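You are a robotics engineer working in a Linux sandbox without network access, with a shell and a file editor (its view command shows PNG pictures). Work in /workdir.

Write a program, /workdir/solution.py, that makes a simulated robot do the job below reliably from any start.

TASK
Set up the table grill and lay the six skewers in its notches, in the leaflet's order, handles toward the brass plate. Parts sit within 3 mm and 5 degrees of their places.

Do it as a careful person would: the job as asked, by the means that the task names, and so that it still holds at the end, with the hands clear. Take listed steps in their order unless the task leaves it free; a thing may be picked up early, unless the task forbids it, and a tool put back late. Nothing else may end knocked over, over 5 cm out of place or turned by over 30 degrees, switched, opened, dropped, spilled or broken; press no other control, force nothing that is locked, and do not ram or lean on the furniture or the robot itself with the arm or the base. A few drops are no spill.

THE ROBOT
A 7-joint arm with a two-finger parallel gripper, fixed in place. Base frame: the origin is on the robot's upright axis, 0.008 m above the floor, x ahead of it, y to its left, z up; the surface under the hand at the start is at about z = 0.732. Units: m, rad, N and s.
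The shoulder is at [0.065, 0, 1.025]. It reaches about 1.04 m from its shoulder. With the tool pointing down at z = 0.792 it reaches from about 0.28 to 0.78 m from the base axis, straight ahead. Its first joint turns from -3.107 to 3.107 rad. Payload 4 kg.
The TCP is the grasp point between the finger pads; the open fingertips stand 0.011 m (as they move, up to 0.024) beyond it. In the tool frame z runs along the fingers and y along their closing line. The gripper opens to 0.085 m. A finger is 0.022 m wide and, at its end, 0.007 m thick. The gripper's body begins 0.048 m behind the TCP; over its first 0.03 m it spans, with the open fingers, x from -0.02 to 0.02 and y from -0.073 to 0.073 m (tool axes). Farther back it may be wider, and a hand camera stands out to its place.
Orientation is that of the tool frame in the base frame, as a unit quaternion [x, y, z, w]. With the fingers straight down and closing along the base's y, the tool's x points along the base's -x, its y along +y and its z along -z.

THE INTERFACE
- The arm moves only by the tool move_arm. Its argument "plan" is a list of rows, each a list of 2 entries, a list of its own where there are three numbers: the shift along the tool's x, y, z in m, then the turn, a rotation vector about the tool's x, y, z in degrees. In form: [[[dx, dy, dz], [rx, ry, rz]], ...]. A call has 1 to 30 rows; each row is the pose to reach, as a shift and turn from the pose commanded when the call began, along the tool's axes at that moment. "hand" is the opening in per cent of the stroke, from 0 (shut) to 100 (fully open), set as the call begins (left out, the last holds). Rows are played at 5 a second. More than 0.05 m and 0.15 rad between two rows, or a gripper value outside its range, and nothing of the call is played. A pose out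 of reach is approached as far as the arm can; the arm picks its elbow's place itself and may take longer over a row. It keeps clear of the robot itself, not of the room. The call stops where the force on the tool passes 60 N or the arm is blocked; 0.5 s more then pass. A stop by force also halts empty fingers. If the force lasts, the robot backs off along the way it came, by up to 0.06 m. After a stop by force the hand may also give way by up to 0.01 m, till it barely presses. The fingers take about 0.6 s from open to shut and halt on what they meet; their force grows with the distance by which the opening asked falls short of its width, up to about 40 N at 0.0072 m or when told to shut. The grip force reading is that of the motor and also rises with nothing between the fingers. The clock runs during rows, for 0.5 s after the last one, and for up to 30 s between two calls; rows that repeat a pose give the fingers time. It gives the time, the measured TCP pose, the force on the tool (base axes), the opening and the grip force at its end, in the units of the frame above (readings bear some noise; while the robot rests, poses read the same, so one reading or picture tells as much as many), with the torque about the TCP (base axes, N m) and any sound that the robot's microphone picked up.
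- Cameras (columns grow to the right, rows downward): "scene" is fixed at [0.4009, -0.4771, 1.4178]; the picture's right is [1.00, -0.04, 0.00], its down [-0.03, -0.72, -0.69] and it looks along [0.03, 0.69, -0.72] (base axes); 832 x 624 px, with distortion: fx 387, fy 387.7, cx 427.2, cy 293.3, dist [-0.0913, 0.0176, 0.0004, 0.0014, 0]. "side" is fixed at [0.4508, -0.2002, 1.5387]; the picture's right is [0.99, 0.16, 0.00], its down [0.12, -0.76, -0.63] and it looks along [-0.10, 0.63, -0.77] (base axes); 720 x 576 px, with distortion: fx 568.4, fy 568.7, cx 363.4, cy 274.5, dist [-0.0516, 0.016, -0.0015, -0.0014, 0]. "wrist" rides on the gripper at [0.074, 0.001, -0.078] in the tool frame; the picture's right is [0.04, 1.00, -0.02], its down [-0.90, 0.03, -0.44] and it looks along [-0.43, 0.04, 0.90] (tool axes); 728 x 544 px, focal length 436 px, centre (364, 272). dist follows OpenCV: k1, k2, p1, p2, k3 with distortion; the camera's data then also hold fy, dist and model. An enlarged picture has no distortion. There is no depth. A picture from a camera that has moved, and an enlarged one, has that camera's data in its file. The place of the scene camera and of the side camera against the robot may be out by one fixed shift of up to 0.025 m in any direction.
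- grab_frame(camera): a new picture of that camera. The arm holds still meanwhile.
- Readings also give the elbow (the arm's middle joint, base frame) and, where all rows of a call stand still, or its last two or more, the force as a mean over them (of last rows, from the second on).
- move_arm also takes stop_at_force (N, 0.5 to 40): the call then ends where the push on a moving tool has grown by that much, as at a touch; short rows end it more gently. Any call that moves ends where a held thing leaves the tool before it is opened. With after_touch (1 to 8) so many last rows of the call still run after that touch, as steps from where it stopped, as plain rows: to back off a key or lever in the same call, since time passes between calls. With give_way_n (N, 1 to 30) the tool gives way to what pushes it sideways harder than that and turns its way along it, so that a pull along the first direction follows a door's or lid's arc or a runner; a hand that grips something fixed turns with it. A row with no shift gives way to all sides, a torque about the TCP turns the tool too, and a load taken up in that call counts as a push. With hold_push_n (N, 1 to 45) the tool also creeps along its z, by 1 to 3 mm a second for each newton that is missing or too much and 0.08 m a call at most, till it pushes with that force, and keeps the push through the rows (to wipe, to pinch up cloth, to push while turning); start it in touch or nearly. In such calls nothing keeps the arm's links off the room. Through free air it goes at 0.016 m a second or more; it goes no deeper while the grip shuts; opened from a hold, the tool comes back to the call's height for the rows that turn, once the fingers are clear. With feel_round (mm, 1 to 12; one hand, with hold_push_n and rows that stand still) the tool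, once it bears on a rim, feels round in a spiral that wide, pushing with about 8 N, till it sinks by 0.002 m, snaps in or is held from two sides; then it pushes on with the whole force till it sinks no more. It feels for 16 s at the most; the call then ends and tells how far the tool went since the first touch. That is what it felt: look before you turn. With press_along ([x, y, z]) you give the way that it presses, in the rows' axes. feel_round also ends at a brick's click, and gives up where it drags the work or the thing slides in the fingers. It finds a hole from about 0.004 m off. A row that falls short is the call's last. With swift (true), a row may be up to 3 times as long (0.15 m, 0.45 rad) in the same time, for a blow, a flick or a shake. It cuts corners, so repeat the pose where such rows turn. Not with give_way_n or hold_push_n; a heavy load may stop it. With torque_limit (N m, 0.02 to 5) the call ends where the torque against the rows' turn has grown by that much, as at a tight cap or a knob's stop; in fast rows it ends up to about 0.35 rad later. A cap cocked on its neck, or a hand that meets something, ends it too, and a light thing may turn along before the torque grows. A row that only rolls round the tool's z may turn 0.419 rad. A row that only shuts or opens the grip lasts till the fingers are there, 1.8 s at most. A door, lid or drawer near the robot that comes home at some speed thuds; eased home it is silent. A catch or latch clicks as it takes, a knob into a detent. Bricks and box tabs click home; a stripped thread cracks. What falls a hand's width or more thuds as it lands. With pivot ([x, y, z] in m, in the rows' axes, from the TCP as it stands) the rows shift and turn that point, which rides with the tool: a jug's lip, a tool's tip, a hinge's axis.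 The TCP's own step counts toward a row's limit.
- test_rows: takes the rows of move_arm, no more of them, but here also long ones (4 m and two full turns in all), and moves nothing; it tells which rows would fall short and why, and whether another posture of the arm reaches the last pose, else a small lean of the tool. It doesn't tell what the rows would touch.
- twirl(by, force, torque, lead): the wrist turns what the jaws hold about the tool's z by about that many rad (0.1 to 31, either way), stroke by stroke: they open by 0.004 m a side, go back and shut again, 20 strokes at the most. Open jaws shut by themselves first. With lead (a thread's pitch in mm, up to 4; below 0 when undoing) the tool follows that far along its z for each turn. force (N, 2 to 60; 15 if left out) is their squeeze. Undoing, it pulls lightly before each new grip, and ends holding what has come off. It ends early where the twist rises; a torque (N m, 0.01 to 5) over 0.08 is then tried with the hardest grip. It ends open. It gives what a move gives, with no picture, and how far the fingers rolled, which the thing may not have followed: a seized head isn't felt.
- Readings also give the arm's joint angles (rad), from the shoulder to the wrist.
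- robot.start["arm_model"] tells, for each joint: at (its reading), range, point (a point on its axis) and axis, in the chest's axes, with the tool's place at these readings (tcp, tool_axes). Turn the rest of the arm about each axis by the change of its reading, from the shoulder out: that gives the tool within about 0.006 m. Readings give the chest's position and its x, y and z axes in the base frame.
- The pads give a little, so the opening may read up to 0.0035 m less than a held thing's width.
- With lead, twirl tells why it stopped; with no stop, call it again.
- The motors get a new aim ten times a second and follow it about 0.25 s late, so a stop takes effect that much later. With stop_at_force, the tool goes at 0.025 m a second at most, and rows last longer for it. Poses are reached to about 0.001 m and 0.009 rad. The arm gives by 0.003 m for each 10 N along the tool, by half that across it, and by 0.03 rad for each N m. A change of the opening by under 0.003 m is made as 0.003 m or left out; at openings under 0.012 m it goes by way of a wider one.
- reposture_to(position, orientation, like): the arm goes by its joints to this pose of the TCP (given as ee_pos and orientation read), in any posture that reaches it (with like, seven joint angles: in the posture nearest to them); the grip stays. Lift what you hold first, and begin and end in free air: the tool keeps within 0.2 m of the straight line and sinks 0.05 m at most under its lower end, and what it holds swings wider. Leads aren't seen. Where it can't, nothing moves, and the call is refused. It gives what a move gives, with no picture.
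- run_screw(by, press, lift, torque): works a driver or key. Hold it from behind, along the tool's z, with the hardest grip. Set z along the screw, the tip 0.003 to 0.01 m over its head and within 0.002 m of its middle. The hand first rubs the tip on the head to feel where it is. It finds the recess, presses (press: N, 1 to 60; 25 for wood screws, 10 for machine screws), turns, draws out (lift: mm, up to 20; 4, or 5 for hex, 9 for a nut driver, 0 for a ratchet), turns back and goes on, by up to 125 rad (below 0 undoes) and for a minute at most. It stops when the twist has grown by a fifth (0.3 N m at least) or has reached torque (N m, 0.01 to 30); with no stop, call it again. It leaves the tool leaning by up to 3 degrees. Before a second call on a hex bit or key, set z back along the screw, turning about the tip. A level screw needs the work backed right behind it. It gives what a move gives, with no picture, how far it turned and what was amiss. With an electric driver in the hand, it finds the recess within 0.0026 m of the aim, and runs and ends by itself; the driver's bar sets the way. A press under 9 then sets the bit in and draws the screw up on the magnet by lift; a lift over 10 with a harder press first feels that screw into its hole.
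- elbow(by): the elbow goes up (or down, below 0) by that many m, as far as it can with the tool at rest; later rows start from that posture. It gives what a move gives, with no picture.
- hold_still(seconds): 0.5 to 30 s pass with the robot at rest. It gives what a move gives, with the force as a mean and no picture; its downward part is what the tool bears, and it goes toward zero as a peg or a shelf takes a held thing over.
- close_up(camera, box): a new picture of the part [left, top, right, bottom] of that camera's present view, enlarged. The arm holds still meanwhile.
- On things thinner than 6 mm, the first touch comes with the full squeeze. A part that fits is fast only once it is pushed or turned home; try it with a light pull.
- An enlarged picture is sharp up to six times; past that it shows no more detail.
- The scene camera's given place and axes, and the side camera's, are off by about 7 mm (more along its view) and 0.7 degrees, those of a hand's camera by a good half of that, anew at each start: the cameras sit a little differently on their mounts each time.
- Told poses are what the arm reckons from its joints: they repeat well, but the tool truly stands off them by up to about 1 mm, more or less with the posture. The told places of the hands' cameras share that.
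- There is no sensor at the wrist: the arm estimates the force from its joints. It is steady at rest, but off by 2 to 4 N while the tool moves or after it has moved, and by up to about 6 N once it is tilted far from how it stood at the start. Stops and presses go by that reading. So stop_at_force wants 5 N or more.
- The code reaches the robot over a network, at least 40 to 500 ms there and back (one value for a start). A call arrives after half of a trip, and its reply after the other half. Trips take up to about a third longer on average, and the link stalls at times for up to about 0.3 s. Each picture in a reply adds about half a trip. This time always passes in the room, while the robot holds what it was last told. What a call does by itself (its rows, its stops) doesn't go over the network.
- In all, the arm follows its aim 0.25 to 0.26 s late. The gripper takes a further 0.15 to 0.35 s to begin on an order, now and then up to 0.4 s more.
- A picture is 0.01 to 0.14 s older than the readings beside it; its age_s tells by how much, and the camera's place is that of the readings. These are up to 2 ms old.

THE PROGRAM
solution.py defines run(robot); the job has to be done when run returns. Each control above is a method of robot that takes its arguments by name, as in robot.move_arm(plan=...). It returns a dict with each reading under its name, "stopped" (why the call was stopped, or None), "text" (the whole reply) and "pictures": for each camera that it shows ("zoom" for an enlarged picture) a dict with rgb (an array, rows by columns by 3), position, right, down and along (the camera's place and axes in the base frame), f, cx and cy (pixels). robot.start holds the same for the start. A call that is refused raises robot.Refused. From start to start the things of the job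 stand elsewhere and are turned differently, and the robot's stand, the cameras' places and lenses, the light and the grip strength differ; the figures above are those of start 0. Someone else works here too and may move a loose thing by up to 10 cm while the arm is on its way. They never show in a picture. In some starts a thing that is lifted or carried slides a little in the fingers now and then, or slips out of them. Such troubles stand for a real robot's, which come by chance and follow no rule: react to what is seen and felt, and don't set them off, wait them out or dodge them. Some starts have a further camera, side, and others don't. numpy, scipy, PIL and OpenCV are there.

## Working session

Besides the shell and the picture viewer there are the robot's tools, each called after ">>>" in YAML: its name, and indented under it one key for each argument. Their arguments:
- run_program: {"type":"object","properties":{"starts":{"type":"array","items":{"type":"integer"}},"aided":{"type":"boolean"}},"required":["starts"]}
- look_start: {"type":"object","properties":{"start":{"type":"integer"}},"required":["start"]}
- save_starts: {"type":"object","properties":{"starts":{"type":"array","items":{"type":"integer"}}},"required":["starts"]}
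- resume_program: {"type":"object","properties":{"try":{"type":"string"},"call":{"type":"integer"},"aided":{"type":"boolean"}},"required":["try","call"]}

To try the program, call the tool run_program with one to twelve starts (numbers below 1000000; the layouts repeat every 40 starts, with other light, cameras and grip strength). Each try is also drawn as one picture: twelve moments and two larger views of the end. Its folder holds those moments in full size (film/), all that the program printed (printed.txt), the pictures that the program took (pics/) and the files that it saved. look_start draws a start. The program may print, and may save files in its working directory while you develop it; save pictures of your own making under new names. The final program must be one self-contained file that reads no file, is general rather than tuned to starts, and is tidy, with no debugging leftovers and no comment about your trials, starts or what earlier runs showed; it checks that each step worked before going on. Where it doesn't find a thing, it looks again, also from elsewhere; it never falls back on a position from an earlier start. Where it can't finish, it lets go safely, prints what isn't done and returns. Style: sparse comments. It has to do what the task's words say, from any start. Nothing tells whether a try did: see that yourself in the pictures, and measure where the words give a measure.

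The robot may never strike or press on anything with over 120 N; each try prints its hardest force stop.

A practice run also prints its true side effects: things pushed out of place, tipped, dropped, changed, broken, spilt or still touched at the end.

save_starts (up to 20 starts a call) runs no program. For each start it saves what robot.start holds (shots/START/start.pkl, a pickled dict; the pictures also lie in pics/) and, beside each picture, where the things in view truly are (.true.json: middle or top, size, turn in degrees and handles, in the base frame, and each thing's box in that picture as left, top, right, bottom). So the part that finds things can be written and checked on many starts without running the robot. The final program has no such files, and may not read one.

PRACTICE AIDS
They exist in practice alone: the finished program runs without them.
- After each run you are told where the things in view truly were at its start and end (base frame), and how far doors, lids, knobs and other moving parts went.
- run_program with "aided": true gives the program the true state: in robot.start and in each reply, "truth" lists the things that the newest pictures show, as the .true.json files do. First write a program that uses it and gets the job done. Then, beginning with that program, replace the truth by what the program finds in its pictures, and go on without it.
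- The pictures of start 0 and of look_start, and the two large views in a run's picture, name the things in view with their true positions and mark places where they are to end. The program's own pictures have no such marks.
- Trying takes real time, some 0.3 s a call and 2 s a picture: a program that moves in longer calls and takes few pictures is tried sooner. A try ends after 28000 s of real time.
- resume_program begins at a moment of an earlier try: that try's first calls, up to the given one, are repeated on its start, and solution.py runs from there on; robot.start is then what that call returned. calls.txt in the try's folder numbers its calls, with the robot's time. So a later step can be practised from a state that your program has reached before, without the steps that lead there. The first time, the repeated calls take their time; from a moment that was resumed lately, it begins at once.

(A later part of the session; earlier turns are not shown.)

```bash
cd /workdir && cat src/50_scene.py src/60_grasp.py
```

```text
# ---------------------------------------------------------------- what stands where

USUAL_TABLE = 0.735
SIZES = (0.89, 0.93, 0.97, 1.01, 1.05)
SURE = {GRILL: 0.55, BASKET: 0.75, RAIL: 0.72, SKEWER: 0.58}
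CLEAR = 0.135


def fit_plane(points):
    """The leaning plane that holds most of the points; x is level, z points up and out."""
    trios = points[np.random.default_rng(0).integers(len(points), size=(3, 3000))]
    normals = unit(np.cross(trios[1] - trios[0], trios[2] - trios[0]))
    near = np.abs(normals @ points.T - (normals * trios[0]).sum(1)[:, None]) < 2 * MM
    points = points[near[np.argmax(near.sum(1) * (np.abs(np.abs(normals[:, 2]) - 0.5) < 0.4))]]
    normal = np.linalg.svd(points - points.mean(0))[2][2]
    normal *= np.sign(normal[2])
    level, plane = unit(np.cross(UP, normal)), frame(points.mean(0))
    plane[:3, :3] = np.c_[level, np.cross(normal, level), normal]
    return plane


def distinct(things):
    """Of things that would lie in one another, keep the best seen."""
    kept = []
    for thing in sorted(things, key=lambda t: -t.support * t.seen):
        if all(other.distance(thing.place) > 3 * MM and thing.distance(other.place) > 3 * MM for other in kept):
            kept.append(thing)
    return kept


class Scene:
    """The grill's frame has the brass plate on its -y side."""

    def __init__(self, arm):
        self.arm, self.table, self.loose = arm, USUAL_TABLE, []
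        self.grill = self.leaflet = self.palette = self.scale = None

    def go(self, target, above=0.0):
        """Travel with the TCP this far above the height that clears everything but the leaflet."""
        radius = self.arm.polar(self.grill.place)[0] - 0.08 if self.grill else 0.5
        if self.arm.travel(target, self.table + CLEAR + above, max(radius, 0.36)):
            raise Trouble("the arm was stopped on its way")

    def look_from(self, eye, orientation):
        self.go(self.arm.with_camera_at(eye, orientation), 0.03)
        return self.arm.look()

    def overview(self, azimuth, radius):
        eye = np.array([*(self.arm.shoulder + radius * heading(azimuth))[:2], self.table + 0.52])
        return self.look_from(eye, self.arm.facing(eye, 0, 26 * DEG))

    def find_grill(self):
        here, views, found = self.arm.polar(self.arm.pose[:3, 3])[1], [], []
        for azimuth in sorted(np.arange(-40, 111, 30) * DEG, key=lambda a: abs(a - here) + 0.6 * abs(a - 0.6)):
            view = self.overview(azimuth, 0.5)
            views.append(view)
            self.palette = Palette(views, self.table)
            guesses = search(view, self.palette, GRILL, frame([*view.pose[:2, 3], self.table]), SIZES, 3)
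            found += [fit([view], guess, (20, 20, 0, 0, 0, 10, 3)) for guess in guesses]
            self.grill = max(found, key=lambda t: t.support * min(t.seen, 0.6), default=None)
            dbg('grill', [(round(g.support, 2), round(f.support, 2), round(f.seen, 2)) for g, f in zip(guesses, found[-3:])])
            if self.grill and self.grill.support > 0.78 and self.grill.seen > 0.6:
                break
        if not self.grill or self.grill.support < SURE[GRILL]:
            raise Trouble("the grill was not found")

    def measure(self):
        """Look at the grill from all round, to calibrate the camera and to read the leaflet."""
        arm, centre = self.arm, self.grill.place
        radius, azimuth = arm.polar(centre)
        out, left = heading(azimuth), heading(azimuth + np.pi / 2)
        if self.grill.pose[:3, 1] @ out < 0:
            self.grill.pose = self.grill.pose @ HALF_TURN
        front = -self.grill.pose[:3, 1]
        askew = wrap(yaw_of(self.grill.pose) + np.pi / 2 - azimuth)
        side = -1 if askew > 0 else 1
        wide = [self.overview(azimuth + turn * DEG, radius - 0.04) for turn in (30, 0, -30)]
        stations = [(-90, 0, -0.1 * side * left + 0.33 * UP), (0, 12, 0.05 * out + 0.30 * UP),
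                    (90, 0, 0.1 * side * left + 0.33 * UP), (130, 15, -0.1 * out + 0.16 * side * left + 0.36 * UP),
                    (165, 12, -0.04 * out - 0.08 * left + 0.37 * UP), (165, 22, -0.14 * out + 0.04 * left + 0.31 * UP),
                    (min(165, 180 - abs(askew) / DEG), 5, 0.22 * front + 0.28 * UP)]
        near = [self.look_from(centre + offset, arm.facing(centre + offset, side * twist * DEG, lean * DEG))
                for twist, lean, offset in stations]
        arm.correction, points = calibrate(wide + near)
        self.palette = Palette(wide, self.table)
        guesses = [guess for rise in (-0.012, 0, 0.012, 0.024)
                   for guess in search(near[1], self.palette, GRILL, raised(self.grill.pose, rise), SIZES, 1, 0.22,
                                       yaws=np.arange(-4, 5, 2) * DEG)]
        fits = [fit(wide + near[:3], guess, (20, 20, 20, 0, 0, 10, 5), 6 * MM) for guess in guesses]
        self.grill = fit(near, max(fits, key=lambda t: t.support), (5, 5, 5, 0, 0, 2, 2), 2 * MM)
        self.table, self.scale = self.grill.place[2], self.grill.scale
        dbg('calib', len(points), (arm.correction * 1e3).round(1), [round(f.support, 2) for f in fits], chk(self.grill))
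        if self.grill.support < SURE[GRILL]:
            raise Trouble("the grill could not be measured")
        if not self.brass_in_front(near[-1]):
            self.grill.pose = self.grill.pose @ HALF_TURN
        self.loose = distinct([t for view in wide for shape in (BASKET, RAIL, SKEWER) for t in self.spot(view, shape)])
        dbg('loose', *[chk(t) for t in self.loose], sep='\n      ')
        return self.read_leaflet(near[3:], points)

    def brass_in_front(self, view):
        spots = self.grill.point([(x, -57, z) for x in range(-30, 31, 3) for z in range(30, 66, 3)])
        colour = sample(cv2.blur(view.tones, (3, 3)), view.project(spots)) - self.palette.white
        dbg('brass', np.mean(colour[:, 2] > 0.3), view.shows(spots).mean(), np.percentile(colour[:, 2], [10, 50, 75, 90]).round(2))
        return np.mean(colour[:, 2] > 0.3) > 0.15

    def read_leaflet(self, views, points):
        gap = self.grill.distance(points)
        points = points[(points[:, 2] > self.table + 0.015) & (gap > 0.02) & (gap < 0.45)]
        if len(points) < 12:
            raise Trouble("the leaflet was not found")
        plane = fit_plane(points)
        guesses = [guess for view in views for guess in search(view, self.palette, LEAFLET, plane,
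                                                               np.arange(0.34, 0.48, 0.008), 1, 0.35, 1.2 * MM, [0])]
        self.leaflet = max((fit(views, guess, (9, 9, 1, 0, 0, 2, 3), 2 * MM) for guess in guesses),
                           key=lambda t: t.support * t.seen)
        readings = [tuple(self.palette.food(view, self.leaflet.point(FOOD_SPOTS[:, [1, 0, 2]] * [1, 1, 0] + [x, 0, 0]))
                          for x in NOTCHES) for view in views]
        dbg('leaflet', [round(g.support, 2) for g in guesses], self.leaflet.support, self.leaflet.scale, [''.join(str(k)[0] for k in r) for r in readings])
        readings = [reading for reading in readings if all(reading)]
        if not readings or self.leaflet.support < 0.6:
            raise Trouble("the leaflet could not be read")
        return max(readings, key=readings.count)

    def spot(self, view, shape, radius=0.6):
        """The parts of this shape that a view shows lying on the table or on a plate."""
        height = self.table + (shape is SKEWER) * (PLATE_FLOOR + FOOD_R) * MM * self.scale
        found = []
        for guess in search(view, self.palette, shape, frame([*view.pose[:2, 3], height]), [self.scale],
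                            10 if shape is SKEWER else 5, radius):
            thing = fit([view], guess, FLAT)
            if shape is SKEWER:
                thing.kind = self.palette.food(view, thing.point(FOOD_SPOTS)) if guess.support > 0.4 else None
            if thing.kind and thing.support > SURE[shape] and thing.seen > 0.7 and self.grill.distance(thing.place) > 0:
                found.append(thing)
        return distinct(found)

    def look_down_on(self, point, height):
        eye = point + UP * height
        return self.look_from(eye, self.arm.facing(point, 0, 20 * DEG))

    def check_grill(self, view):
        grill = fit([view], self.grill, (1, 1, 0, 0, 0, 0.4, 0), 2 * MM)
        dbg('check grill', chk(grill))
        if grill.support > 0.4:
            self.grill = grill


# ---------------------------------------------------------------- choosing a grasp

class Grip:
    """How a part may be taken, in its own mm and degrees; the first of each choice is the best."""

    def __init__(self, width, floor, entry, yaws, spots, openings, leans, rolls=(0,), tilts=(0,)):
        self.width, self.floor, self.entry = width, floor, entry
        self.yaws, self.spots, self.openings = yaws, spots, openings
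        self.leans, self.rolls, self.tilts = leans, rolls, tilts


GRIPS = {BASKET: Grip(14, 30, RIM - FLOOR, (90, -90), (0,), (36,), range(-24, 25, 6)),
         RAIL: Grip(14, 4, PIN_TOP - RIM, (0, 180), (0, 40, -40), (34, 22), range(-24, 25, 6),
                    tilts=(0, 1.5, -1.5, 3, -3, 4, -4, 5, -5, 6, -6)),
         SKEWER: Grip(2 * HANDLE_R, -6, RAIL_TOP - NOTCH_FLOOR, (0, 180), (-102, -94, -110), (26, 19),
                      range(-42, 43, 6), rolls=(0, 7, -7))}


def hand_points(opening):
    """Points on the fingers, the gripper's body and the camera, in tool axes."""
    points = [a + (b - a) * share for hull in finger_hulls(opening)
              for a, b in itertools.combinations(hull, 2) for share in (0, 0.5, 1)]
    points += [radius * heading(a * DEG) + z * UP for a in range(0, 360, 45)
               for radius, z in ((0.042, -0.09), (0.05, -0.16), (0.055, -0.24), (0.06, -0.32))]
    points += itertools.product((-0.075, 0.1), (-0.045, 0, 0.045), (-0.07, -0.13))
    return np.unique(np.round(points, 4), axis=0)


class Grasp:
    def __init__(self, hold, opening, cost):
        self.hold, self.opening, self.cost = hold, opening, cost


def grasps(thing):
    """All ways to take a thing; a hold is the tool's pose in the thing's frame."""
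    grip, size = GRIPS[thing.shape], MM * thing.scale
    tip = fingertip(grip.width * size)
    for yaw, spot, opening, lean, roll in itertools.product(grip.yaws, grip.spots, grip.openings, grip.leans,
                                                            grip.rolls):
        hold = (frame((spot * size, 0, 0), (roll * DEG, 0, 0)) @ frame(UP * (grip.floor + 6) * size, UP * yaw * DEG)
                @ frame(turn=(0, lean * DEG, 0)) @ DOWN)
        corners = apply(hold, [(x, y, tip) for x in (-0.011, 0.011) for y in (-0.009, 0.009)])
        hold = hold @ frame(UP * (grip.floor * size - corners[:, 2].min()) / hold[2, 2])
        cost = (lean / 20) ** 2 + abs(roll) / 4 + abs(spot - grip.spots[0]) / 12 + (opening != grip.openings[0])
        yield Grasp(hold, opening * MM, cost)


def awkwardness(arm, options, pose, obstacles, entry):
    """What each grasp costs at a thing's pose for want of reach, of room and of play in the wrist."""
    tools = np.array([pose @ grasp.hold for grasp in options])
    hands = {opening: hand_points(opening) for opening in {grasp.opening for grasp in options}}
    near = [thing for thing in obstacles if thing.distance(pose[:3, 3]) < 0.4]
    costs = []
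    for tool, grasp in zip(tools, options):
        spare = min(arm.spare_reach(raised(tool, entry)), arm.polar(arm.wrist(tool))[0] - 0.2)
        if spare < 0:
            costs.append(100 - spare / MM)
            continue
        points = apply(tool, hands[grasp.opening])
        room = min([thing.distance(points).min() for thing in near], default=1)
        costs.append(np.interp(spare, (0, 0.004, 0.02), (5, 2, 0))
                     + np.interp(room, (-0.05, -0.002, 0, 0.002, 0.006), (500, 50, 8, 3, 0))
                     + np.interp(abs(arm.twist(tool)) / DEG, (0, 160, 172, 180), (0, 0.3, 3, 8)))
    return np.array(costs)
```

```bash
cd /workdir && cat src/70_job.py dev/wrap.py dev/build.sh dev/lib.py dev/show.py dev/log.py
```

```text
# ---------------------------------------------------------------- the job

class Slot:
    def __init__(self, name, shape, kind, place, yaw):
        self.name, self.shape, self.kind, self.place, self.yaw = name, shape, kind, np.array(place), yaw
        self.part = None

    def pose(self, grill):
        return grill.pose @ frame(self.place * MM * grill.scale, UP * self.yaw * DEG)


class Job:
    def __init__(self, robot):
        self.arm = Arm(robot)
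        self.scene = Scene(self.arm)
        self.slots = []

    def prepare(self):
        self.arm.unfold()
        self.scene.find_grill()
        order = self.scene.measure()
        self.slots = [Slot("a basket", BASKET, "basket", (x, 0, FLOOR), 0) for x in (-BAY_X, BAY_X)]
        self.slots += [Slot("a rail", RAIL, "rail", (0, y, RIM), 0) for y in (PIN_Y, -PIN_Y)]
        self.slots += [Slot(f"skewer {i + 1} ({kind})", SKEWER, kind, (NOTCHES[i], 0, RIM + NOTCH_FLOOR + ROD_R), 90)
                       for i, kind in enumerate(order)]

    def plan(self, thing, slot):
        scene, grip = self.scene, GRIPS[thing.shape]
        options = list(grasps(thing))
        others = [t for t in scene.loose if t is not thing] + [scene.leaflet]
        taking = [grasp.cost for grasp in options] + awkwardness(self.arm, options, thing.pose, others + [scene.grill], 0.02)
        plans = []
        for turn, tilt in itertools.product(range(0, 360, thing.shape.turns), grip.tilts):
            seat = frame(turn=UP * turn * DEG) @ frame(turn=(tilt * DEG, 0, 0))
            costs = taking + 3 * abs(tilt) + awkwardness(self.arm, options, slot.pose(scene.grill) @ seat,
                                                         [scene.leaflet], (grip.entry + 4) * MM)
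            plans.append((costs.min(), options[costs.argmin()], seat))
        return min(plans, key=lambda plan: plan[0])

    def locate(self, thing):
        scene = self.scene
        middle = thing.point((-25 * (thing.shape is SKEWER), 0, 0))
        view = scene.look_down_on(middle, 0.29)
        found = scene.spot(view, thing.shape, 0.3)
        scene.loose = found + [t for t in scene.loose if t.shape is not thing.shape or min([f.distance(t.place) for f in found] + [1]) > 0.005 and t is not thing]
        same = [t for t in found if t.kind == thing.kind]
        if not same:
            raise Trouble(f"the {thing.kind} is gone")
        return min(same, key=lambda t: np.linalg.norm(t.place - thing.place))

    def pinch(self, width, opening):
        """Close with a few newtons only: a hard grip spoils a skewer."""
        for less in (2.7, 3.3, 3.9, 4.6):
            self.arm.grip(width - less * MM)
            dbg('pinch', less, self.arm.opening, self.arm.squeeze)
            if self.arm.squeeze > 4:
                return
            self.arm.release(opening)
        raise Trouble("the fingers closed on nothing")

    def take(self, thing, grasp):
        arm, scene, grip = self.arm, self.scene, GRIPS[thing.shape]
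        scene.go(arm.within_reach(raised(thing.pose @ grasp.hold, 0.06)), 0.03)
        view = arm.look()
        closer = fit([view], thing, (1, 1, 0, 0, 0, 0.5, 0), 3 * MM)
        dbg('hover', chk(closer))
        if closer.support < 0.45:
            raise Trouble("moved")
        scene.loose.remove(thing)
        thing = closer
        target = thing.pose @ grasp.hold
        arm.move(arm.within_reach(raised(target, 0.03)), hand=100 * grasp.opening / STROKE)
        if arm.move(target, 4 * MM, stop_at_force=8):
            raise Trouble("the fingers met something")
        if thing.shape is SKEWER:
            self.pinch(grip.width * MM * thing.scale, grasp.opening)
        else:
            arm.grip(0)
        dbg('width', arm.opening, arm.squeeze, ((inverse(target) @ arm.pose)[:3, 3] * 1e3).round(1))
        arm.held_width = arm.opening
        held = thing.at(inverse(arm.pose) @ thing.pose)
        arm.move(arm.within_reach(raised(target, 0.03)), 0.01)
        self.inspect(arm.look(), held)
        return held

    def inspect(self, view, held):
        leeway = (1, 3, 3, 3, 0.3, 0.5, 0) if held.shape is BASKET else (3, 1, 3, 0, 3, 1, 0)
        seen = fit([view], held.at(view.tool @ held.pose), (0.3, 1, 0.3, 0, 0.2, 1, 0) if held.shape is SKEWER else leeway, 2.5 * MM)
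        if seen.support < (0.45 if held.shape is SKEWER else 0.7):
            fits = [fit([view], held.at(raised(view.tool @ held.pose, -drop * MM)), leeway) for drop in range(0, 20, 3)]
            dbg('SLID?', round(seen.support, 2), [round(f.support, 2) for f in fits])
            seen = max(fits + [seen], key=lambda t: t.support)
        d = inverse(view.tool @ held.pose) @ seen.pose
        dbg('in hand', (d[:3, 3] * 1e3).round(1), (turn_of(d) / DEG).round(1), chk(seen), self.arm.squeeze)
        for box in seen.boxes():
            view.hide(box)
        return seen.at(inverse(view.tool) @ seen.pose)

    def put(self, held, grasp, slot, seat):
        arm, scene, grip = self.arm, self.scene, GRIPS[held.shape]
        entry = grip.entry * MM * scene.scale

        def target(height):
            return arm.within_reach(raised(slot.pose(scene.grill) @ seat @ inverse(held.pose), height))

        hover = target(entry + 0.09)
        if held.shape is RAIL:
            hover[:3, 3] += (scene.grill.place - slot.pose(scene.grill)[:3, 3]) * [1, 1, 0] + 0.07 * hover[:3, 0] * [1, 1, 0]
        scene.go(arm.within_reach(hover), grasp.hold[2, 3])
        view = arm.look()
        held = self.inspect(view, held)
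        scene.check_grill(view)
        arm.move(target(entry + 0.05), 0.025)
        arm.move(target(entry + 0.008), 0.015)
        view = arm.look()
        held = self.inspect(view, held)
        arm.move(target(entry + 0.003), 0.006)
        ends = apply(held.pose, [(-0.12, 0, 0), (0.12, 0, 0)])
        arm.settle(target(entry + 0.003), ends, 0.5 * MM, 3)
        dbg('settled', ((apply(arm.pose, ends) - apply(target(entry + 0.003), ends)) * 1e3).round(1).tolist(), arm.reply['force'], arm.reply['moment'])
        stopped = arm.move(raised(arm.aim, -entry - 0.003), 2.5 * MM, stop_at_force=8)
        dbg('down', bool(stopped), ((apply(arm.pose, ends) - apply(target(0), ends)) * 1e3).round(1).tolist(), arm.reply['force'], arm.reply['moment'])
        self.inspect(arm.look(), held)
        there = held.at(arm.pose @ held.pose)
        arm.release(grasp.opening)
        dbg('released', chk(there))
        arm.move(arm.within_reach(raised(arm.aim, 0.04)), 0.015)
        dbg('risen', chk(there))
        arm.grip(STROKE)

    def fill(self, slot):
        scene = self.scene
        choices = [t for t in scene.loose if t.kind == slot.kind]
        if not choices:
            raise Slipped("none")
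        thing = self.locate(min(choices, key=lambda t: self.plan(t, slot)[0]))
        cost, grasp, seat = self.plan(thing, slot)
        dbg('==', slot.name, chk(thing), 'cost %.1f' % cost, round(split(grasp.hold)[0] / DEG), (split(grasp.hold)[1] / DEG).round(), (grasp.hold[:3, 3] * 1e3).round(), round(grasp.opening * 1e3), (turn_of(seat) / DEG).round())
        held = self.take(thing, grasp)
        self.put(held, grasp, slot, seat)
        view = scene.look_down_on(scene.grill.place, 0.36)
        if slot.shape is RAIL:
            self.rails.append(slot.place[1])
            scene.grill.shape = grill_shape(self.rails)
        scene.check_grill(view)
        slot.part = fit([view], held.at(slot.pose(scene.grill)), (5, 5, 0, 0, 0, 3, 0))
        d = inverse(slot.pose(scene.grill)) @ slot.part.pose
        dbg('placed', (d[:3, 3] * 1e3).round(1), (turn_of(d) / DEG).round(1), chk(slot.part))


def run(robot):
    job = Job(robot)
    job.rails = []
    job.prepare()
    for slot in job.slots:
        for _ in range(2):
            try:
                job.fill(slot)
                break
            except Trouble as trouble:
                dbg('TROUBLE', trouble)
                job.arm.held_width = None
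                job.arm.look()
                job.arm.release(0.03)
                job.arm.move(job.arm.within_reach(raised(job.arm.aim, 0.1)))
                job.arm.grip(STROKE)
                job.scene.look_down_on(np.array([*job.arm.pose[:2, 3], job.scene.table]), 0.45)
                if isinstance(trouble, Slipped):
                    break


# ---- dev wrapper
import pickle as _pickle, time as _time, sys as _sys
_run = run
def truth_things(T,k=None):
    out=[]
    for t in T or []:
        n=t['name']
        sh=GRILL if n=='table grill' else BASKET if 'basket' in n else RAIL if 'rail' in n else SKEWER if 'skewer' in n else None
        if sh is None: continue
        if sh is SKEWER: P=frame(t['centre'],UP*(t['yaw']+90)*DEG)@frame((0.0255*k,0,0))
        else: P=frame([*t['centre'][:2],t['foot_top_z'][0]],UP*t['yaw']*DEG)
        out.append(Thing(sh,P,k,kind=n.split()[0] if sh is SKEWER else None));out[-1].tilt=t['tilt'];out[-1].raw=t
    return out
def chk(a):
    s = '%s s%.2f v%.2f' % (a.kind, a.support, a.seen)
    T = [t for t in truth_things(_L.truth, _L.k or 1) if t.shape.name == a.shape.name] 
    T += [t for t in _L.old if t.shape.name == a.shape.name and all(np.linalg.norm(u.place - a.place) > 0.03 for u in T)]
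    if not T: return s + ' @%s' % np.r_[a.place * 1e3, yaw_of(a.pose) / DEG].round(1)
    t = min(T, key=lambda t: np.linalg.norm(t.place - a.place))
    d = inverse(t.pose) @ a.pose; y = wrap(yaw_of(d) * 360 / a.shape.turns) * a.shape.turns / 360
    return s + ' err%s%s%s' % (np.r_[d[:3, 3] * 1e3, y / DEG].round(1), ' tilt%d' % t.tilt if t.tilt else '', '' if t.kind == a.kind else ' WRONG KIND')
class _Log:
    def __init__(s, robot):
        s._r = robot; s.start = robot.start; s.Refused = robot.Refused; s.log = []; s.n = 0; s.truth = s.k = None; s.old = []; s.lines = []
        s._add('start', {}, robot.start)
    def _add(s, name, kw, r):
        f = _sys._getframe(2); st = []
        while f and f.f_code.co_name != 'run': st.append(f.f_code.co_name); f = f.f_back
        e = {k: v for k, v in r.items() if k != 'pictures'}
        e['pictures'] = {k: {a: b for a, b in v.items() if a != 'rgb'} for k, v in r.get('pictures', {}).items()}
        s.log.append(dict(name=name, kw=kw, reply=e, stack=[x for x in st[::-1] if x[0] != '<'], n=s.n, t=_time.time()))
        if r.get('truth'):
            s.truth = r['truth']
            for t in s.truth:
                if t['name'] == 'table grill' and not s.k: s.k = t['size'][0] / 0.3
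            if s.n < 35 and s.k and e['pictures']: s.old += truth_things(s.truth, s.k)
        if r.get('stopped'): s.lines.append('[%d] STOP %s %s' % (s.n, r['stopped'][:70], s.log[-1]['stack'][-4:]))
        for l in r.get('text', '').split('\n'):
            if 'sound' in l or 'heard' in l: s.lines.append('[%d] SOUND %s' % (s.n, l[:200]))
    def __getattr__(s, name):
        def call(**kw):
            s.n += 1
            try: r = getattr(s._r, name)(**kw)
            except s.Refused as e: s.n -= 1; dbg('REFUSED', name, e); raise
            s._add(name, kw, r); return r
        return call
def dbg(*a, sep=' '): _L.lines.append(('[%d] ' % _L.n + sep.join(map(str, a))).replace('np.float64', ''))
def run(robot):
    global _L
    _L = _Log(robot); t = _time.time(); c = _time.process_time()
    np.set_printoptions(suppress=True, linewidth=200)
    _cal = calibrate
    def _save(views):
        r = _cal(views); np.save('corr.npy', r[0]); return r
    globals()['calibrate'] = _save
    try: _run(_L)
    finally:
        _pickle.dump(_L.log, open('log.pkl', 'wb'))
        open('dbg.txt', 'w').write('\n'.join(_L.lines) + '\n')
        print('real %.0f s, cpu %.0f s, %d calls' % (_time.time() - t, _time.process_time() - c, _L.n))
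#!/bin/bash
cd /workdir
if [ "$1" = final ]; then cat src/*.py | grep -v '^\s*dbg(' > solution.py; else cat src/*.py dev/wrap.py > solution.py; fi
python -m pyflakes solution.py 2>/dev/null; python -c "import ast;ast.parse(open('solution.py').read())"
import sys,pickle,time,json,glob,os
for f in sorted(glob.glob('/workdir/src/*.py')): exec(compile(open(f).read(),f,'exec'))
np.set_printoptions(suppress=True,linewidth=200)
def dbg(*a): print(*a)
def truth_things(T,k=None):
    out=[]
    for t in T or []:
        n=t['name']
        sh=GRILL if n=='table grill' else BASKET if 'basket' in n else RAIL if 'rail' in n else SKEWER if 'skewer' in n else None
        if sh is None: continue
        if sh is SKEWER: P=frame(t['centre'],UP*(t['yaw']+90)*DEG)@frame((0.0255*k,0,0))
        else: P=frame([*t['centre'][:2],t['foot_top_z'][0]],UP*t['yaw']*DEG)
        out.append(Thing(sh,P,k,kind=n.split()[0] if sh is SKEWER else None));out[-1].tilt=t['tilt'];out[-1].raw=t
    return out
class Run:
    def __init__(s,d):
        if not os.path.isdir(str(d)): d=glob.glob('/workdir/runs/%03d_*'%int(d))[0]
        s.d=d;s.log=pickle.load(open(d+'/log.pkl','rb'))
        files=sorted(f for f in glob.glob(d+'/pics/*.png') if not os.path.basename(f).startswith('000'))
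        s.shots={};st=None;s.k=s.z=None
        for e in s.log:
            if 'ee_pos' in e['reply']: st=e['reply']
            for t in e['reply'].get('truth') or []:
                if t['name']=='table grill' and s.k is None: s.k=t['size'][0]/0.3;s.z=t['foot_top_z'][0]
            if e['name'] in('grab_frame','close_up'):
                s.shots[e['n']]=dict(e,state=st,file=files[len(s.shots)] if len(s.shots)<len(files) else None)
        s.corr=None
        if os.path.exists(d+'/corr.npy'): s.corr=np.load(d+'/corr.npy')
    def view(s,n,corr=True):
        e=s.shots[n];p=dict(list(e['reply']['pictures'].values())[0]);p['rgb']=cv2.imread(e['file'])[:,:,::-1].copy();st=e['state']
        v=View(p,frame(st['ee_pos'],Rotation.from_quat(st['orientation']).as_rotvec()),st['width'],s.corr if corr else None);v.n=n
        return v
    def truth(s,n): return truth_things(s.log[[e['n'] for e in s.log].index(n)]['reply'].get('truth'),s.k)
    def where(s,name): return [n for n,e in s.shots.items() if name in e['stack']]
def draw(v,things,zoom=1,mask=True,crop=None,gamma=0.75):
    im=(255*(v.rgb[:,:,::-1]/255)**gamma).astype(np.uint8)
    if mask: cv2.drawContours(im,cv2.findContours(v.clear.astype(np.uint8),cv2.RETR_LIST,cv2.CHAIN_APPROX_SIMPLE)[0],-1,(255,128,0),1)
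    im=cv2.resize(im,None,fx=zoom,fy=zoom,interpolation=cv2.INTER_CUBIC)
    for j,t in enumerate(things):
        P=apply(t.pose,t.shape.points*t.scale);T=t.shape.tangents@t.pose[:3,:3].T
        P=P+unit(np.cross(T,P-v.pose[:3,3]))*(t.shape.radius*t.scale)[:,None]
        for u in (v.project(P)+0.5)*zoom-0.5:
            if np.abs(u).max()<1e4: cv2.circle(im,tuple(np.round(u*16).astype(int)),16,[(0,255,0),(0,0,255),(255,0,255),(0,255,255)][j%4],-1,cv2.LINE_AA,4)
    if crop is not None:
        u=(v.project(crop[0])*zoom).astype(int);w,h=crop[1:]
        x=np.clip(u[0]-w//2,0,im.shape[1]-w);y=np.clip(u[1]-h//2,0,im.shape[0]-h);im=im[y:y+h,x:x+w].copy()
    cv2.putText(im,str(getattr(v,'n','')),(5,22),0,0.7,(0,255,255),2)
    return im
def sheet(ims,cols,w=None,out='/workdir/view/a.jpg'):
    if w: ims=[cv2.resize(i,(w,w*i.shape[0]//i.shape[1]),interpolation=cv2.INTER_AREA) for i in ims]
    ims=list(ims)
    while len(ims)%cols: ims.append(ims[0]*0)
    cv2.imwrite(out,np.vstack([np.hstack(ims[i:i+cols]) for i in range(0,len(ims),cols)]))
def err(a,t):
    d=inverse(t.pose)@a.pose;y=wrap(yaw_of(d)*360/a.shape.turns)*a.shape.turns/360
    return np.r_[d[:3,3]*1e3,y/DEG]
exec(open('dev/lib.py').read())
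ims=[]
for a in sys.argv[1:]:
    if not a.isdigit(): r=Run('runs/'+a);continue
    n=min([n for n in r.shots if n>=int(a)]);ims.append(draw(r.view(n),[],mask=False))
cols=2 if len(ims)<5 else 3 if len(ims)<10 else 4
sheet(ims,cols,{2:728,3:560,4:450}[cols])
exec(open('dev/lib.py').read())
r=Run(sys.argv[1]);a,b=map(int,sys.argv[2:4])
for e in r.log:
    if a<=e['n']<=b:
        R=e['reply'];kw=dict(e['kw']);p=kw.pop('plan',None)
        s='%d %s %s %s'%(e['n'],'/'.join(e['stack'][-3:-1]) or e['name'],'' if p is None else '%dr %s'%(len(p),(np.array(p[-1])*[[1e3],[1]]).ravel().round().astype(int)),{k:round(v,1) for k,v in kw.items() if isinstance(v,(int,float))} or '')
        if 'ee_pos' in R:
            s+=' @%s w%.1f g%.1f F%s t%.1f'%((np.array(R['ee_pos'])*1e3).round(1),R['width']*1e3,R['gripper_force'],R['force'],R['clock'])
            T=[t for t in R.get('truth') or [] if any(k in t['name'] for k in sys.argv[4:])]
            if T:
                t=min(T,key=lambda t:np.linalg.norm(np.array(t['centre'])-R['ee_pos']));s+=' | %s y%d t%d'%(t['centre'],t['yaw'],t['tilt'])
            x=[l for l in R['text'].split('\n') if l.split(':')[0] not in('clock','ee_pos','orientation','force','mean force','moment','width','gripper_force','joint angles','elbow','chest position','chest axes') and not l.startswith('joints allow')]
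            if x: s+='\n      '+' / '.join(x)[:260]
        print(' '.join(s.split(' ')).replace('  ',' '))
```

View /workdir/start0/pics/000_side.png

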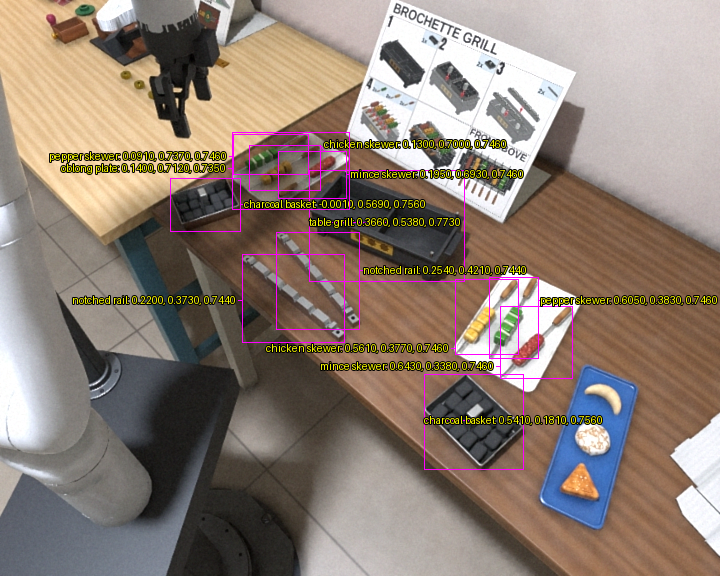

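```bash
cd /workdir && ls runs/010_start17 && cat runs/010_start17/dbg.txt | cut -c1-220 | head -90
```

```text
calls.txt
corr.npy
dbg.txt
film
film.png
log.pkl
pics
printed.txt
solution.py
[3] grill [((0.6), (0.91), (0.98)), ((0.35), (0.48), (0.87)), ((0.32), (0.48), (0.84))]
[23] calib 221 [ 2.6 -4.1 -4.   1.3  1.9  4.2  0.3] [(0.89), (0.88), (0.88), (0.42)] grill s0.89 v1.00 err[-0.7 -0.6 -1.1 -0.1]
[23] brass 0.75 1.0 [0.12 0.47 0.57 0.62]
[23] loose
      basket s0.95 v1.00 err[-0.7 -0.4 -1.1  0.2]
      basket s0.95 v1.00 err[ 0.6  1.4 -1.1  0.3]
      chicken s0.84 v1.00 err[ 0.1  1.4 -1.   0.4]
      pepper s0.84 v1.00 err[ 1.8  0.7 -1.   0.2]
      rail s0.82 v1.00 err[ 0.2 -0.5 -1.1  0.7]
      chicken s0.80 v1.00 err[ 1.1  0.3 -1.  -0.3]
      mince s0.80 v1.00 err[ 0.4  1.3 -1.   0.5]
      pepper s0.79 v1.00 err[ 0.8 -0.8 -1.   0. ]
      mince s0.77 v1.00 err[-0.1  1.3 -1.   0.2]
      rail s0.87 v0.79 err[ 0.4  0.  -1.1 -0.2]
[23] leaflet [(0.18), (0.64), (0.55), (0.35)] 0.9385657193725893 0.4077886395157388 ['NNNNNN', 'mcpmcp', 'mcpmcp', 'NNNNNN']
[25] == a basket basket s0.94 v1.00 err[ 0.9  0.7 -1.1  0.4] cost 0.0 -90 [0. 0. 0.] [ 0.  0. 53.] 36 [  0.   0. 180.]
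[27] hover basket s0.78 v1.00 err[ 0.7  1.2 -1.1  0.4]
[30] width 0.0133 34.2 [-0.9  0.2  0.4]
[32] in hand [0.1 0.2 1.4] [ 0.9 -0.  -0.1] basket s0.83 v0.67 err[0.6 1.1 0.8 0.3] 34.0
[34] in hand [ 0.   0.1 -2.3] [ 0.6  0.  -0.1] basket s0.86 v0.71 err[ 1.2  0.7  0.4 -0.4] 34.0
[34] check grill grill s0.86 v0.51 err[-0.5 -0.8 -1.1 -0.2]
[37] in hand [-0.2 -0.2  0.1] [-0.3 -0.  -0.1] basket s0.87 v0.71 err[ 1.   0.3  0.9 -0.5] tilt1 34.0
[38] settled [[0.2, 0.1, -0.3], [0.1, 0.0, -0.0]] [-0.7, -1.3, -2.0] [0.19, -0.15, -0.18]
[39] down False [[0.4, -0.3, 1.5], [0.3, -0.4, 1.2]] [-1.2, -1.7, 0.7] [0.18, -0.11, 0.03]
[40] SLID? 0.63 [(0.88), (0.88), (0.63), (0.57), (0.07), (0.08), (0.19)]
[40] in hand [ 0.6  4.3 -0.7] [-0.3 -0.   0.2] basket s0.88 v0.69 err[ 1.2  4.3  0.4 -0. ] 33.7
[41] released basket s0.87 v0.71 err[ 0.6 -0.   1.  -0.2]
[42] risen basket s0.87 v0.71 err[ 0.6 -0.   1.  -0.2]
[45] check grill grill s0.90 v1.00 err[-0.6 -0.5 -1.1 -0.1]
[45] placed [ 0.  -0.4 -0. ] [-0.  -0.   0.1] basket s0.94 v1.00 err[ 1.1  0.3 -0.4 -0. ]
[47] == a basket basket s0.94 v1.00 err[-0.7  0.1 -1.1  0.2] cost 0.1 -90 [0. 0. 0.] [ 0.  0. 53.] 36 [  0.   0. 180.]
[49] hover basket s0.80 v1.00 err[-0.8 -0.6 -1.1  0.2]
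[52] width 0.0133 33.9 [-0.3  0.  -0.1]
[54] in hand [ 0.1 -1.2  1.4] [-0.8 -0.  -0.2] basket s0.89 v0.69 err[-0.6  1.1  0.1  0.1] 33.7
[56] in hand [ 0.3 -0.9  1.5] [ 0.2 -0.   0.1] basket s0.87 v0.69 err[-1.1 -0.2  0.6  0.1] 33.7
[56] check grill grill s0.87 v0.51 err[-0.8 -0.7 -1.1  0. ]
[59] in hand [-0.1  0.3 -0.2] [-0.1  0.  -0. ] basket s0.95 v0.69 err[-1.1  0.8  1.2  0.1] 33.1
[61] settled [[0.3, 0.2, 0.2], [-0.1, -0.1, -0.6]] [0.3, 0.9, -1.2] [-0.04, 0.16, -0.03]
[62] down False [[0.8, 0.6, 1.3], [0.4, 0.3, 0.9]] [-0.3, 0.0, 1.4] [0.12, 0.23, 0.1]
[63] SLID? 0.61 [(0.62), (0.62), (0.62), (0.07), (0.1), (0.11), (0.21)]
[63] in hand [-0.  -9.6 -0.3] [-0.3  0.   0.1] basket s0.62 v0.72 err[-1.1  9.7  0.4  0.2] 33.7
[64] released basket s0.95 v0.69 err[-1.1  0.1  0.7  0.1]
[65] risen basket s0.95 v0.69 err[-1.1  0.1  0.7  0.1]
[68] check grill grill s0.90 v1.00 err[-0.9 -0.7 -1.1 -0.1]
[68] placed [ 0.2  0.5 -0. ] [-0.   0.   0.3] basket s0.94 v1.00 err[-1.  -0.3 -0.4  0.2]
[70] == a rail rail s0.87 v1.00 err[ 0.7 -0.6 -1.1  0.6] cost 13.2 180 [0. 0. 0.] [ 0.  0. 28.] 34 [3. 0. 0.]
[72] hover rail s0.84 v0.79 err[ 0.7 -0.6 -1.1  0.6]
[75] width 0.0133 33.9 [-0.1 -0.   0.4]
[77] in hand [-0.3 -0.6  0.4] [0.  0.2 0.1] rail s0.97 v0.34 err[ 0.5 -0.2 -0.3 -0.4] 33.8
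[79] in hand [-0.4 -0.4  0.9] [-0.   0.2  0.1] rail s0.94 v0.34 err[-0.6 -0.2  0.8 -0.3] tilt3 33.6
[79] check grill grill s0.86 v0.48 err[-1.  -1.  -1.1 -0.2]
[82] in hand [-0.3  0.2  0.3] [ 0.  -0.1 -0.1] rail s0.96 v0.33 err[-0.8  0.   0.5 -0.3] tilt3 34.1
[85] settled [[0.0, 0.3, -0.0], [-0.2, 0.1, 0.3]] [-2.0, -0.8, -2.3] [0.18, -0.16, -0.08]
[86] down False [[0.5, -0.3, 1.9], [0.3, -0.4, 1.2]] [-0.8, -1.4, 1.1] [0.18, -0.07, -0.05]
[87] in hand [ 0.3 -0.3 -0.3] [0.  0.1 0.1] rail s0.95 v0.34 err[-0.7  0.2  0.1 -0.1] tilt3 33.5
[88] released rail s0.96 v0.33 err[-0.7 -0.9  0.4 -0.2]
[89] risen rail s0.96 v0.33 err[-0.7 -0.9  0.4 -0.2]
[92] check grill grill s0.90 v1.00 err[-0.7 -0.6 -1.1 -0.2]
[92] placed [0.1 0.1 0. ] [ 0. -0.  0.] rail s0.90 v1.00 err[-0.7 -0.5 -1.1 -0.1]
[94] == a rail rail s0.89 v1.00 err[ 0.6 -0.5 -1.1 -0. ] cost 0.3 180 [0. 0. 0.] [ 0.  0. 28.] 34 [0. 0. 0.]
[96] hover rail s0.84 v0.79 err[ 1.2 -0.5 -1.1  0. ]
[99] width 0.0133 34.1 [-0.6  0.8  0.2]
[101] in hand [-0.4  1.1  0.4] [-0.   0.1 -0. ] rail s0.95 v0.33 err[ 0.8 -0.2 -0.1 -0. ] 33.4
[102] STOP stopped in row 5: the held thing left the tool; the commanded pose is  ['put', 'go', 'travel', 'play']
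[102] SOUND heard: thud
[102] TROUBLE the part slipped out of the fingers
[110] == skewer 1 (mince) mince s0.76 v1.00 err[ 0.1  1.2 -1.   0.2] cost 2.8 0 [-7.  0.  0.] [-97.   2.  20.] 26 [0. 0. 0.]
[112] hover mince s0.73 v0.73 err[ 0.2  0.9 -1.   0.2]
[114] STOP stopped in row 3: the force on the tool changed by as much as was aske ['fill', 'take', 'move', 'play']
[114] TROUBLE the fingers met something
[122] == skewer 1 (mince) mince s0.75 v1.00 err[-0.4 -0.4 -1.  -0.4] cost 2.8 1 [ 7. 18.  0.] [-90.  -3.  22.] 26 [0. 0. 0.]
[125] hover mince s0.70 v0.67 err[-0.1  0.  -1.  -0.3]
[128] pinch 2.7 0.0099 4.2
[128] width 0.0099 4.2 [-0.6  0.6  0.1]
[130] SLID? 0.31 [(0.31), (0.37), (0.36), (0.37), (0.45), (0.45), (0.44)]
[130] in hand [ -0.7   0.3 -13.9] [-0.  -0.4  0. ] mince s0.45 v0.55 err[ 1.  -2.4 -0.2 -2.2] tilt12 4.5
[133] SLID? 0.37 [(0.42), (0.41), (0.4), (0.46), (0.43), (0.47), (0.47)]
[133] in hand [ -1.    0.4 -18.5] [-0.  -1.2 -1.3] mince s0.47 v0.61 err[ 2.7 -2.4  1.1 -4.2] tilt17 3.9
[133] check grill grill s0.96 v0.08 err[-0.7 -0.8 -1.1 -0.2]
[136] in hand [-0.   0.3  0. ] [-0.   0.   0.3] mince s0.48 v0.61 err[ 0.6  1.4 -6.6 -1. ] tilt11 3.7
[140] settled [[-0.5, -0.1, -0.4], [0.6, -1.8, -0.9]] [-1.1, -0.5, -1.4] [0.11, 0.03, 0.06]
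[141] down False [[-0.1, -0.1, -0.1], [0.7, -1.3, -0.6]] [-0.8, -1.2, -1.3] [0.14, 0.0, -0.03]
[142] SLID? 0.42 [(0.45), (0.4), (0.36), (0.35), (0.32), (0.43), (0.43)]
[142] in hand [0.5 0.8 1.8] [ 0.  -1.3 -0.1] mince s0.45 v0.64 err[ 0.5  1.5 -9.9 -1.6] tilt7 4.2
[143] released mince s0.48 v0.61 err[1.3 1.8 9.3 0.5] tilt11
[144] risen mince s0.48 v0.61 err[1.3 1.8 9.3 0.5] tilt11
[147] check grill grill s0.89 v1.00 err[-0.7 -0.4 -1.1 -0.2]
[147] placed [ 0.7 -0.1  0. ] [-0. -0. -0.] mince s0.52 v0.79 err[2.6 2.5 9.6 0.8] tilt11
[149] == skewer 2 (chicken) chicken s0.80 v1.00 err[ 0.   1.4 -1.   0.2] cost 0.0 0 [0. 0. 0.] [-97.   0.  19.] 26 [0. 0. 0.]
[151] hover chicken s0.77 v0.73 err[-0.2  1.4 -1.   0.3]
```

```bash
cd /workdir && python dev/show.py 010_start17 92 101 108 125 130 136 147 156 162; sed -n 90,160p runs/010_start17/dbg.txt | cut -c1-200
```

```text
[151] hover chicken s0.77 v0.73 err[-0.2  1.4 -1.   0.3]
[154] pinch 2.7 0.0109 14.2
[154] width 0.0109 14.2 [-1.  -0.3 -0.2]
[156] in hand [ 0.   0.5 -0. ] [-0.  -0.  -0.2] chicken s0.61 v0.44 err[ 0.3  1.2 -1.   0.1] 14.4
[158] in hand [-0.   0.5 -0. ] [-0.  -0.  -0.3] chicken s0.64 v0.44 err[-0.   0.7 -1.5 -0.3] 14.4
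[158] check grill grill s0.93 v0.21 err[-1.1 -0.6 -1.1 -0.2]
[161] in hand [-0.2  0.2  0.1] [-0.   0.1  0.2] chicken s0.68 v0.44 err[-0.5  1.5 -0.4 -0.1] 14.7
[165] settled [[0.1, -0.3, -0.3], [-0.2, 0.1, 1.1]] [0.3, -1.2, -1.3] [0.12, 0.14, 0.03]
[166] down False [[0.4, -0.1, -0.3], [0.1, 0.3, 1.1]] [0.3, -0.2, -0.2] [-0.09, 0.22, -0.01]
[167] in hand [-0.1 -0.1  0. ] [0.  0.  0.1] chicken s0.68 v0.44 err[-0.3  0.7 -1.   0.1] 14.2
[168] released chicken s0.68 v0.44 err[4.7 1.5 8.  0.9] tilt11
[169] risen chicken s0.68 v0.44 err[4.7 1.5 8.  0.9] tilt11
[172] check grill grill s0.90 v1.00 err[-0.7 -0.4 -1.1 -0.2]
[172] placed [ 1.3 -0.5 -0. ] [ 0.  -0.   2.3] chicken s0.59 v1.00 err[6.  0.7 7.6 3.1] tilt11
[174] == skewer 3 (pepper) pepper s0.80 v1.00 err[ 0.9  1.  -1.   0.2] cost 0.1 0 [0. 0. 0.] [-97.   0.  19.] 26 [0. 0. 0.]
[176] hover pepper s0.81 v0.74 err[ 0.2  0.7 -1.   0.1]
[179] pinch 2.7 0.0109 13.9
[179] width 0.0109 13.9 [ 0.1  0.5 -0.4]
[181] in hand [-0.2 -0.3  0.1] [-0.   0.1 -0.1] pepper s0.69 v0.44 err[-0.4  0.6 -0.5  0.1] 13.7
[183] in hand [-0.2 -0.1  0.2] [0.  0.1 0. ] pepper s0.72 v0.44 err[-1.7  1.1 -0.5  0.3] 13.7
[183] check grill grill s0.93 v0.29 err[-0.8 -0.6 -1.1 -0.2]
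[186] in hand [-0.1 -0.3  0. ] [-0.   0.   0.1] pepper s0.74 v0.44 err[-1.4  0.9  0.  -0.1] 13.9
[190] settled [[-0.2, -0.4, -0.6], [-0.3, -0.1, -1.3]] [0.6, -0.7, 0.1] [0.16, 0.33, 0.1]
[191] down False [[0.4, -0.2, 0.1], [0.2, 0.1, -0.9]] [-1.3, -0.3, 0.5] [0.08, -0.04, 0.03]
[192] in hand [-0.1  0.3  0.1] [ 0.   0.  -0.1] pepper s0.79 v0.44 err[-1.4  0.7 -0.7 -0.2] 13.8
[193] released pepper s0.74 v0.44 err[-1.3  1.1  8.2  1.9] tilt12
[194] risen pepper s0.74 v0.44 err[-1.3  1.1  8.2  1.9] tilt12
[197] check grill grill s0.91 v1.00 err[-0.7 -0.4 -1.1 -0.2]
[197] placed [ 0.4 -0.6 -0. ] [-0.  -0.   0.7] pepper s0.46 v1.00 err[-0.9  0.7  8.6  2.5] tilt12
[199] == skewer 4 (mince) mince s0.76 v1.00 err[-0.1  1.2 -1.   0.2] cost 2.8 0 [-7.  0.  0.] [-97.   2.  20.] 26 [0. 0. 0.]
[201] hover mince s0.81 v0.74 err[-1.   1.1 -1.   0.2]
[203] STOP stopped in row 3: the force on the tool changed by as much as was aske ['fill', 'take', 'move', 'play']
[203] TROUBLE the fingers met something
[209] TROUBLE none
[217] == skewer 5 (chicken) chicken s0.81 v1.00 err[ 0.3  0.8 -1.  -0.3] cost 0.1 0 [0. 0. 0.] [-97.   0.  19.] 26 [0. 0. 0.]
[219] hover chicken s0.83 v0.74 err[-0.4  0.8 -1.  -0.3]
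[222] pinch 2.7 0.0109 14.3
[222] width 0.0109 14.3 [-0.4  0.6 -1. ]
[224] in hand [-0.1 -0.4  0.1] [-0.   0.1  0.1] chicken s0.64 v0.44 err[-0.5  0.8 -1.1 -0.2] 14.1
[226] in hand [-0.  -0.5  0. ] [0.  0.  0.1] chicken s0.54 v0.44 err[-0.6  0.9  2.8  0.1] tilt5 15.0
[226] check grill grill s0.90 v0.20 err[-0.8 -0.6 -1.1 -0.1]
[229] in hand [-0.  -0.2  0. ] [ 0.   0.  -0.4] chicken s0.52 v0.44 err[-1.3  0.7  3.1 -0.3] tilt5 14.4
[233] settled [[-0.0, -0.6, -0.0], [0.3, -1.1, 0.1]] [-0.6, -0.9, -2.6] [0.13, 0.01, -0.12]
[234] down False [[0.0, -0.5, -0.3], [0.3, -1.0, -0.6]] [-0.3, -1.5, -0.2] [0.31, -0.12, 0.1]
[235] in hand [-0.   0.3  0. ] [ 0.  -0.   0.2] chicken s0.67 v0.44 err[-0.5  1.5 -0.8 -0.1] tilt7 15.5
[236] released chicken s0.52 v0.44 err[3.4 0.3 7.2 0.7] tilt15
[237] risen chicken s0.52 v0.44 err[3.4 0.3 7.2 0.7] tilt15
[240] check grill grill s0.91 v1.00 err[-0.9 -0.6 -1.1 -0.2]
[240] placed [0.8 1.6 0. ] [ 0.   0.  -0.9] chicken s0.52 v1.00 err[ 4.5  2.7  7.6 -0.1] tilt15
[242] == skewer 6 (pepper) pepper s0.83 v1.00 err[ 0.3 -2.  -1.  -0.5] cost 4.0 180 [  0. -18.   0.] [-90.  -0.  21.] 26 [0. 0. 0.]
[244] hover pepper s0.78 v0.80 err[ 1.2 -1.6 -1.  -0.6]
[247] pinch 2.7 0.0109 7.7
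[247] width 0.0109 7.7 [-0.5  0.5 -0.4]
[249] in hand [0.1 0.2 0. ] [-0.   0.   0.1] pepper s0.57 v0.35 err[ 2.  -2.  11.1 -0.6] tilt9 7.2
[252] in hand [-0.1  0.4  0. ] [ 0.   0.  -0.1] pepper s0.77 v0.35 err[ 1.7  0.4 11.  -0.1] tilt9 7.6
[252] check grill grill s0.73 v0.13 err[-0.6 -0.8 -1.1 -0.2]
[255] in hand [-0.2  0.2 -0. ] [-0.  -0.   0.1] pepper s0.70 v0.35 err[1.1 0.6 7.4 0.1] tilt7 7.9
[259] settled [[0.3, -0.4, -0.7], [0.7, -1.0, 0.4]] [-1.1, -1.6, -0.1] [0.34, -0.13, -0.01]
[260] down False [[0.1, -0.8, -0.3], [-0.6, 0.2, 1.2]] [-1.3, -1.9, 0.9] [0.32, -0.11, -0.07]
[261] in hand [0.  0.2 0.1] [-0.   0.  -0.1] pepper s0.79 v0.35 err[0.7 0.2 0.2 0. ] tilt4 7.9
[262] released pepper s0.70 v0.35 err[ 0.6  0.4 10.1  1.1] tilt11
[263] risen pepper s0.70 v0.35 err[ 0.6  0.4 10.1  1.1] tilt11
[266] check grill grill s0.91 v1.00 err[-0.6 -0.4 -1.1 -0.2]
[266] placed [-3.3 -0.6 -0. ] [-0.  -0.  -0.9] pepper s0.51 v0.78 err[-1.8 -0.2  9.6 -0.1] tilt11
```

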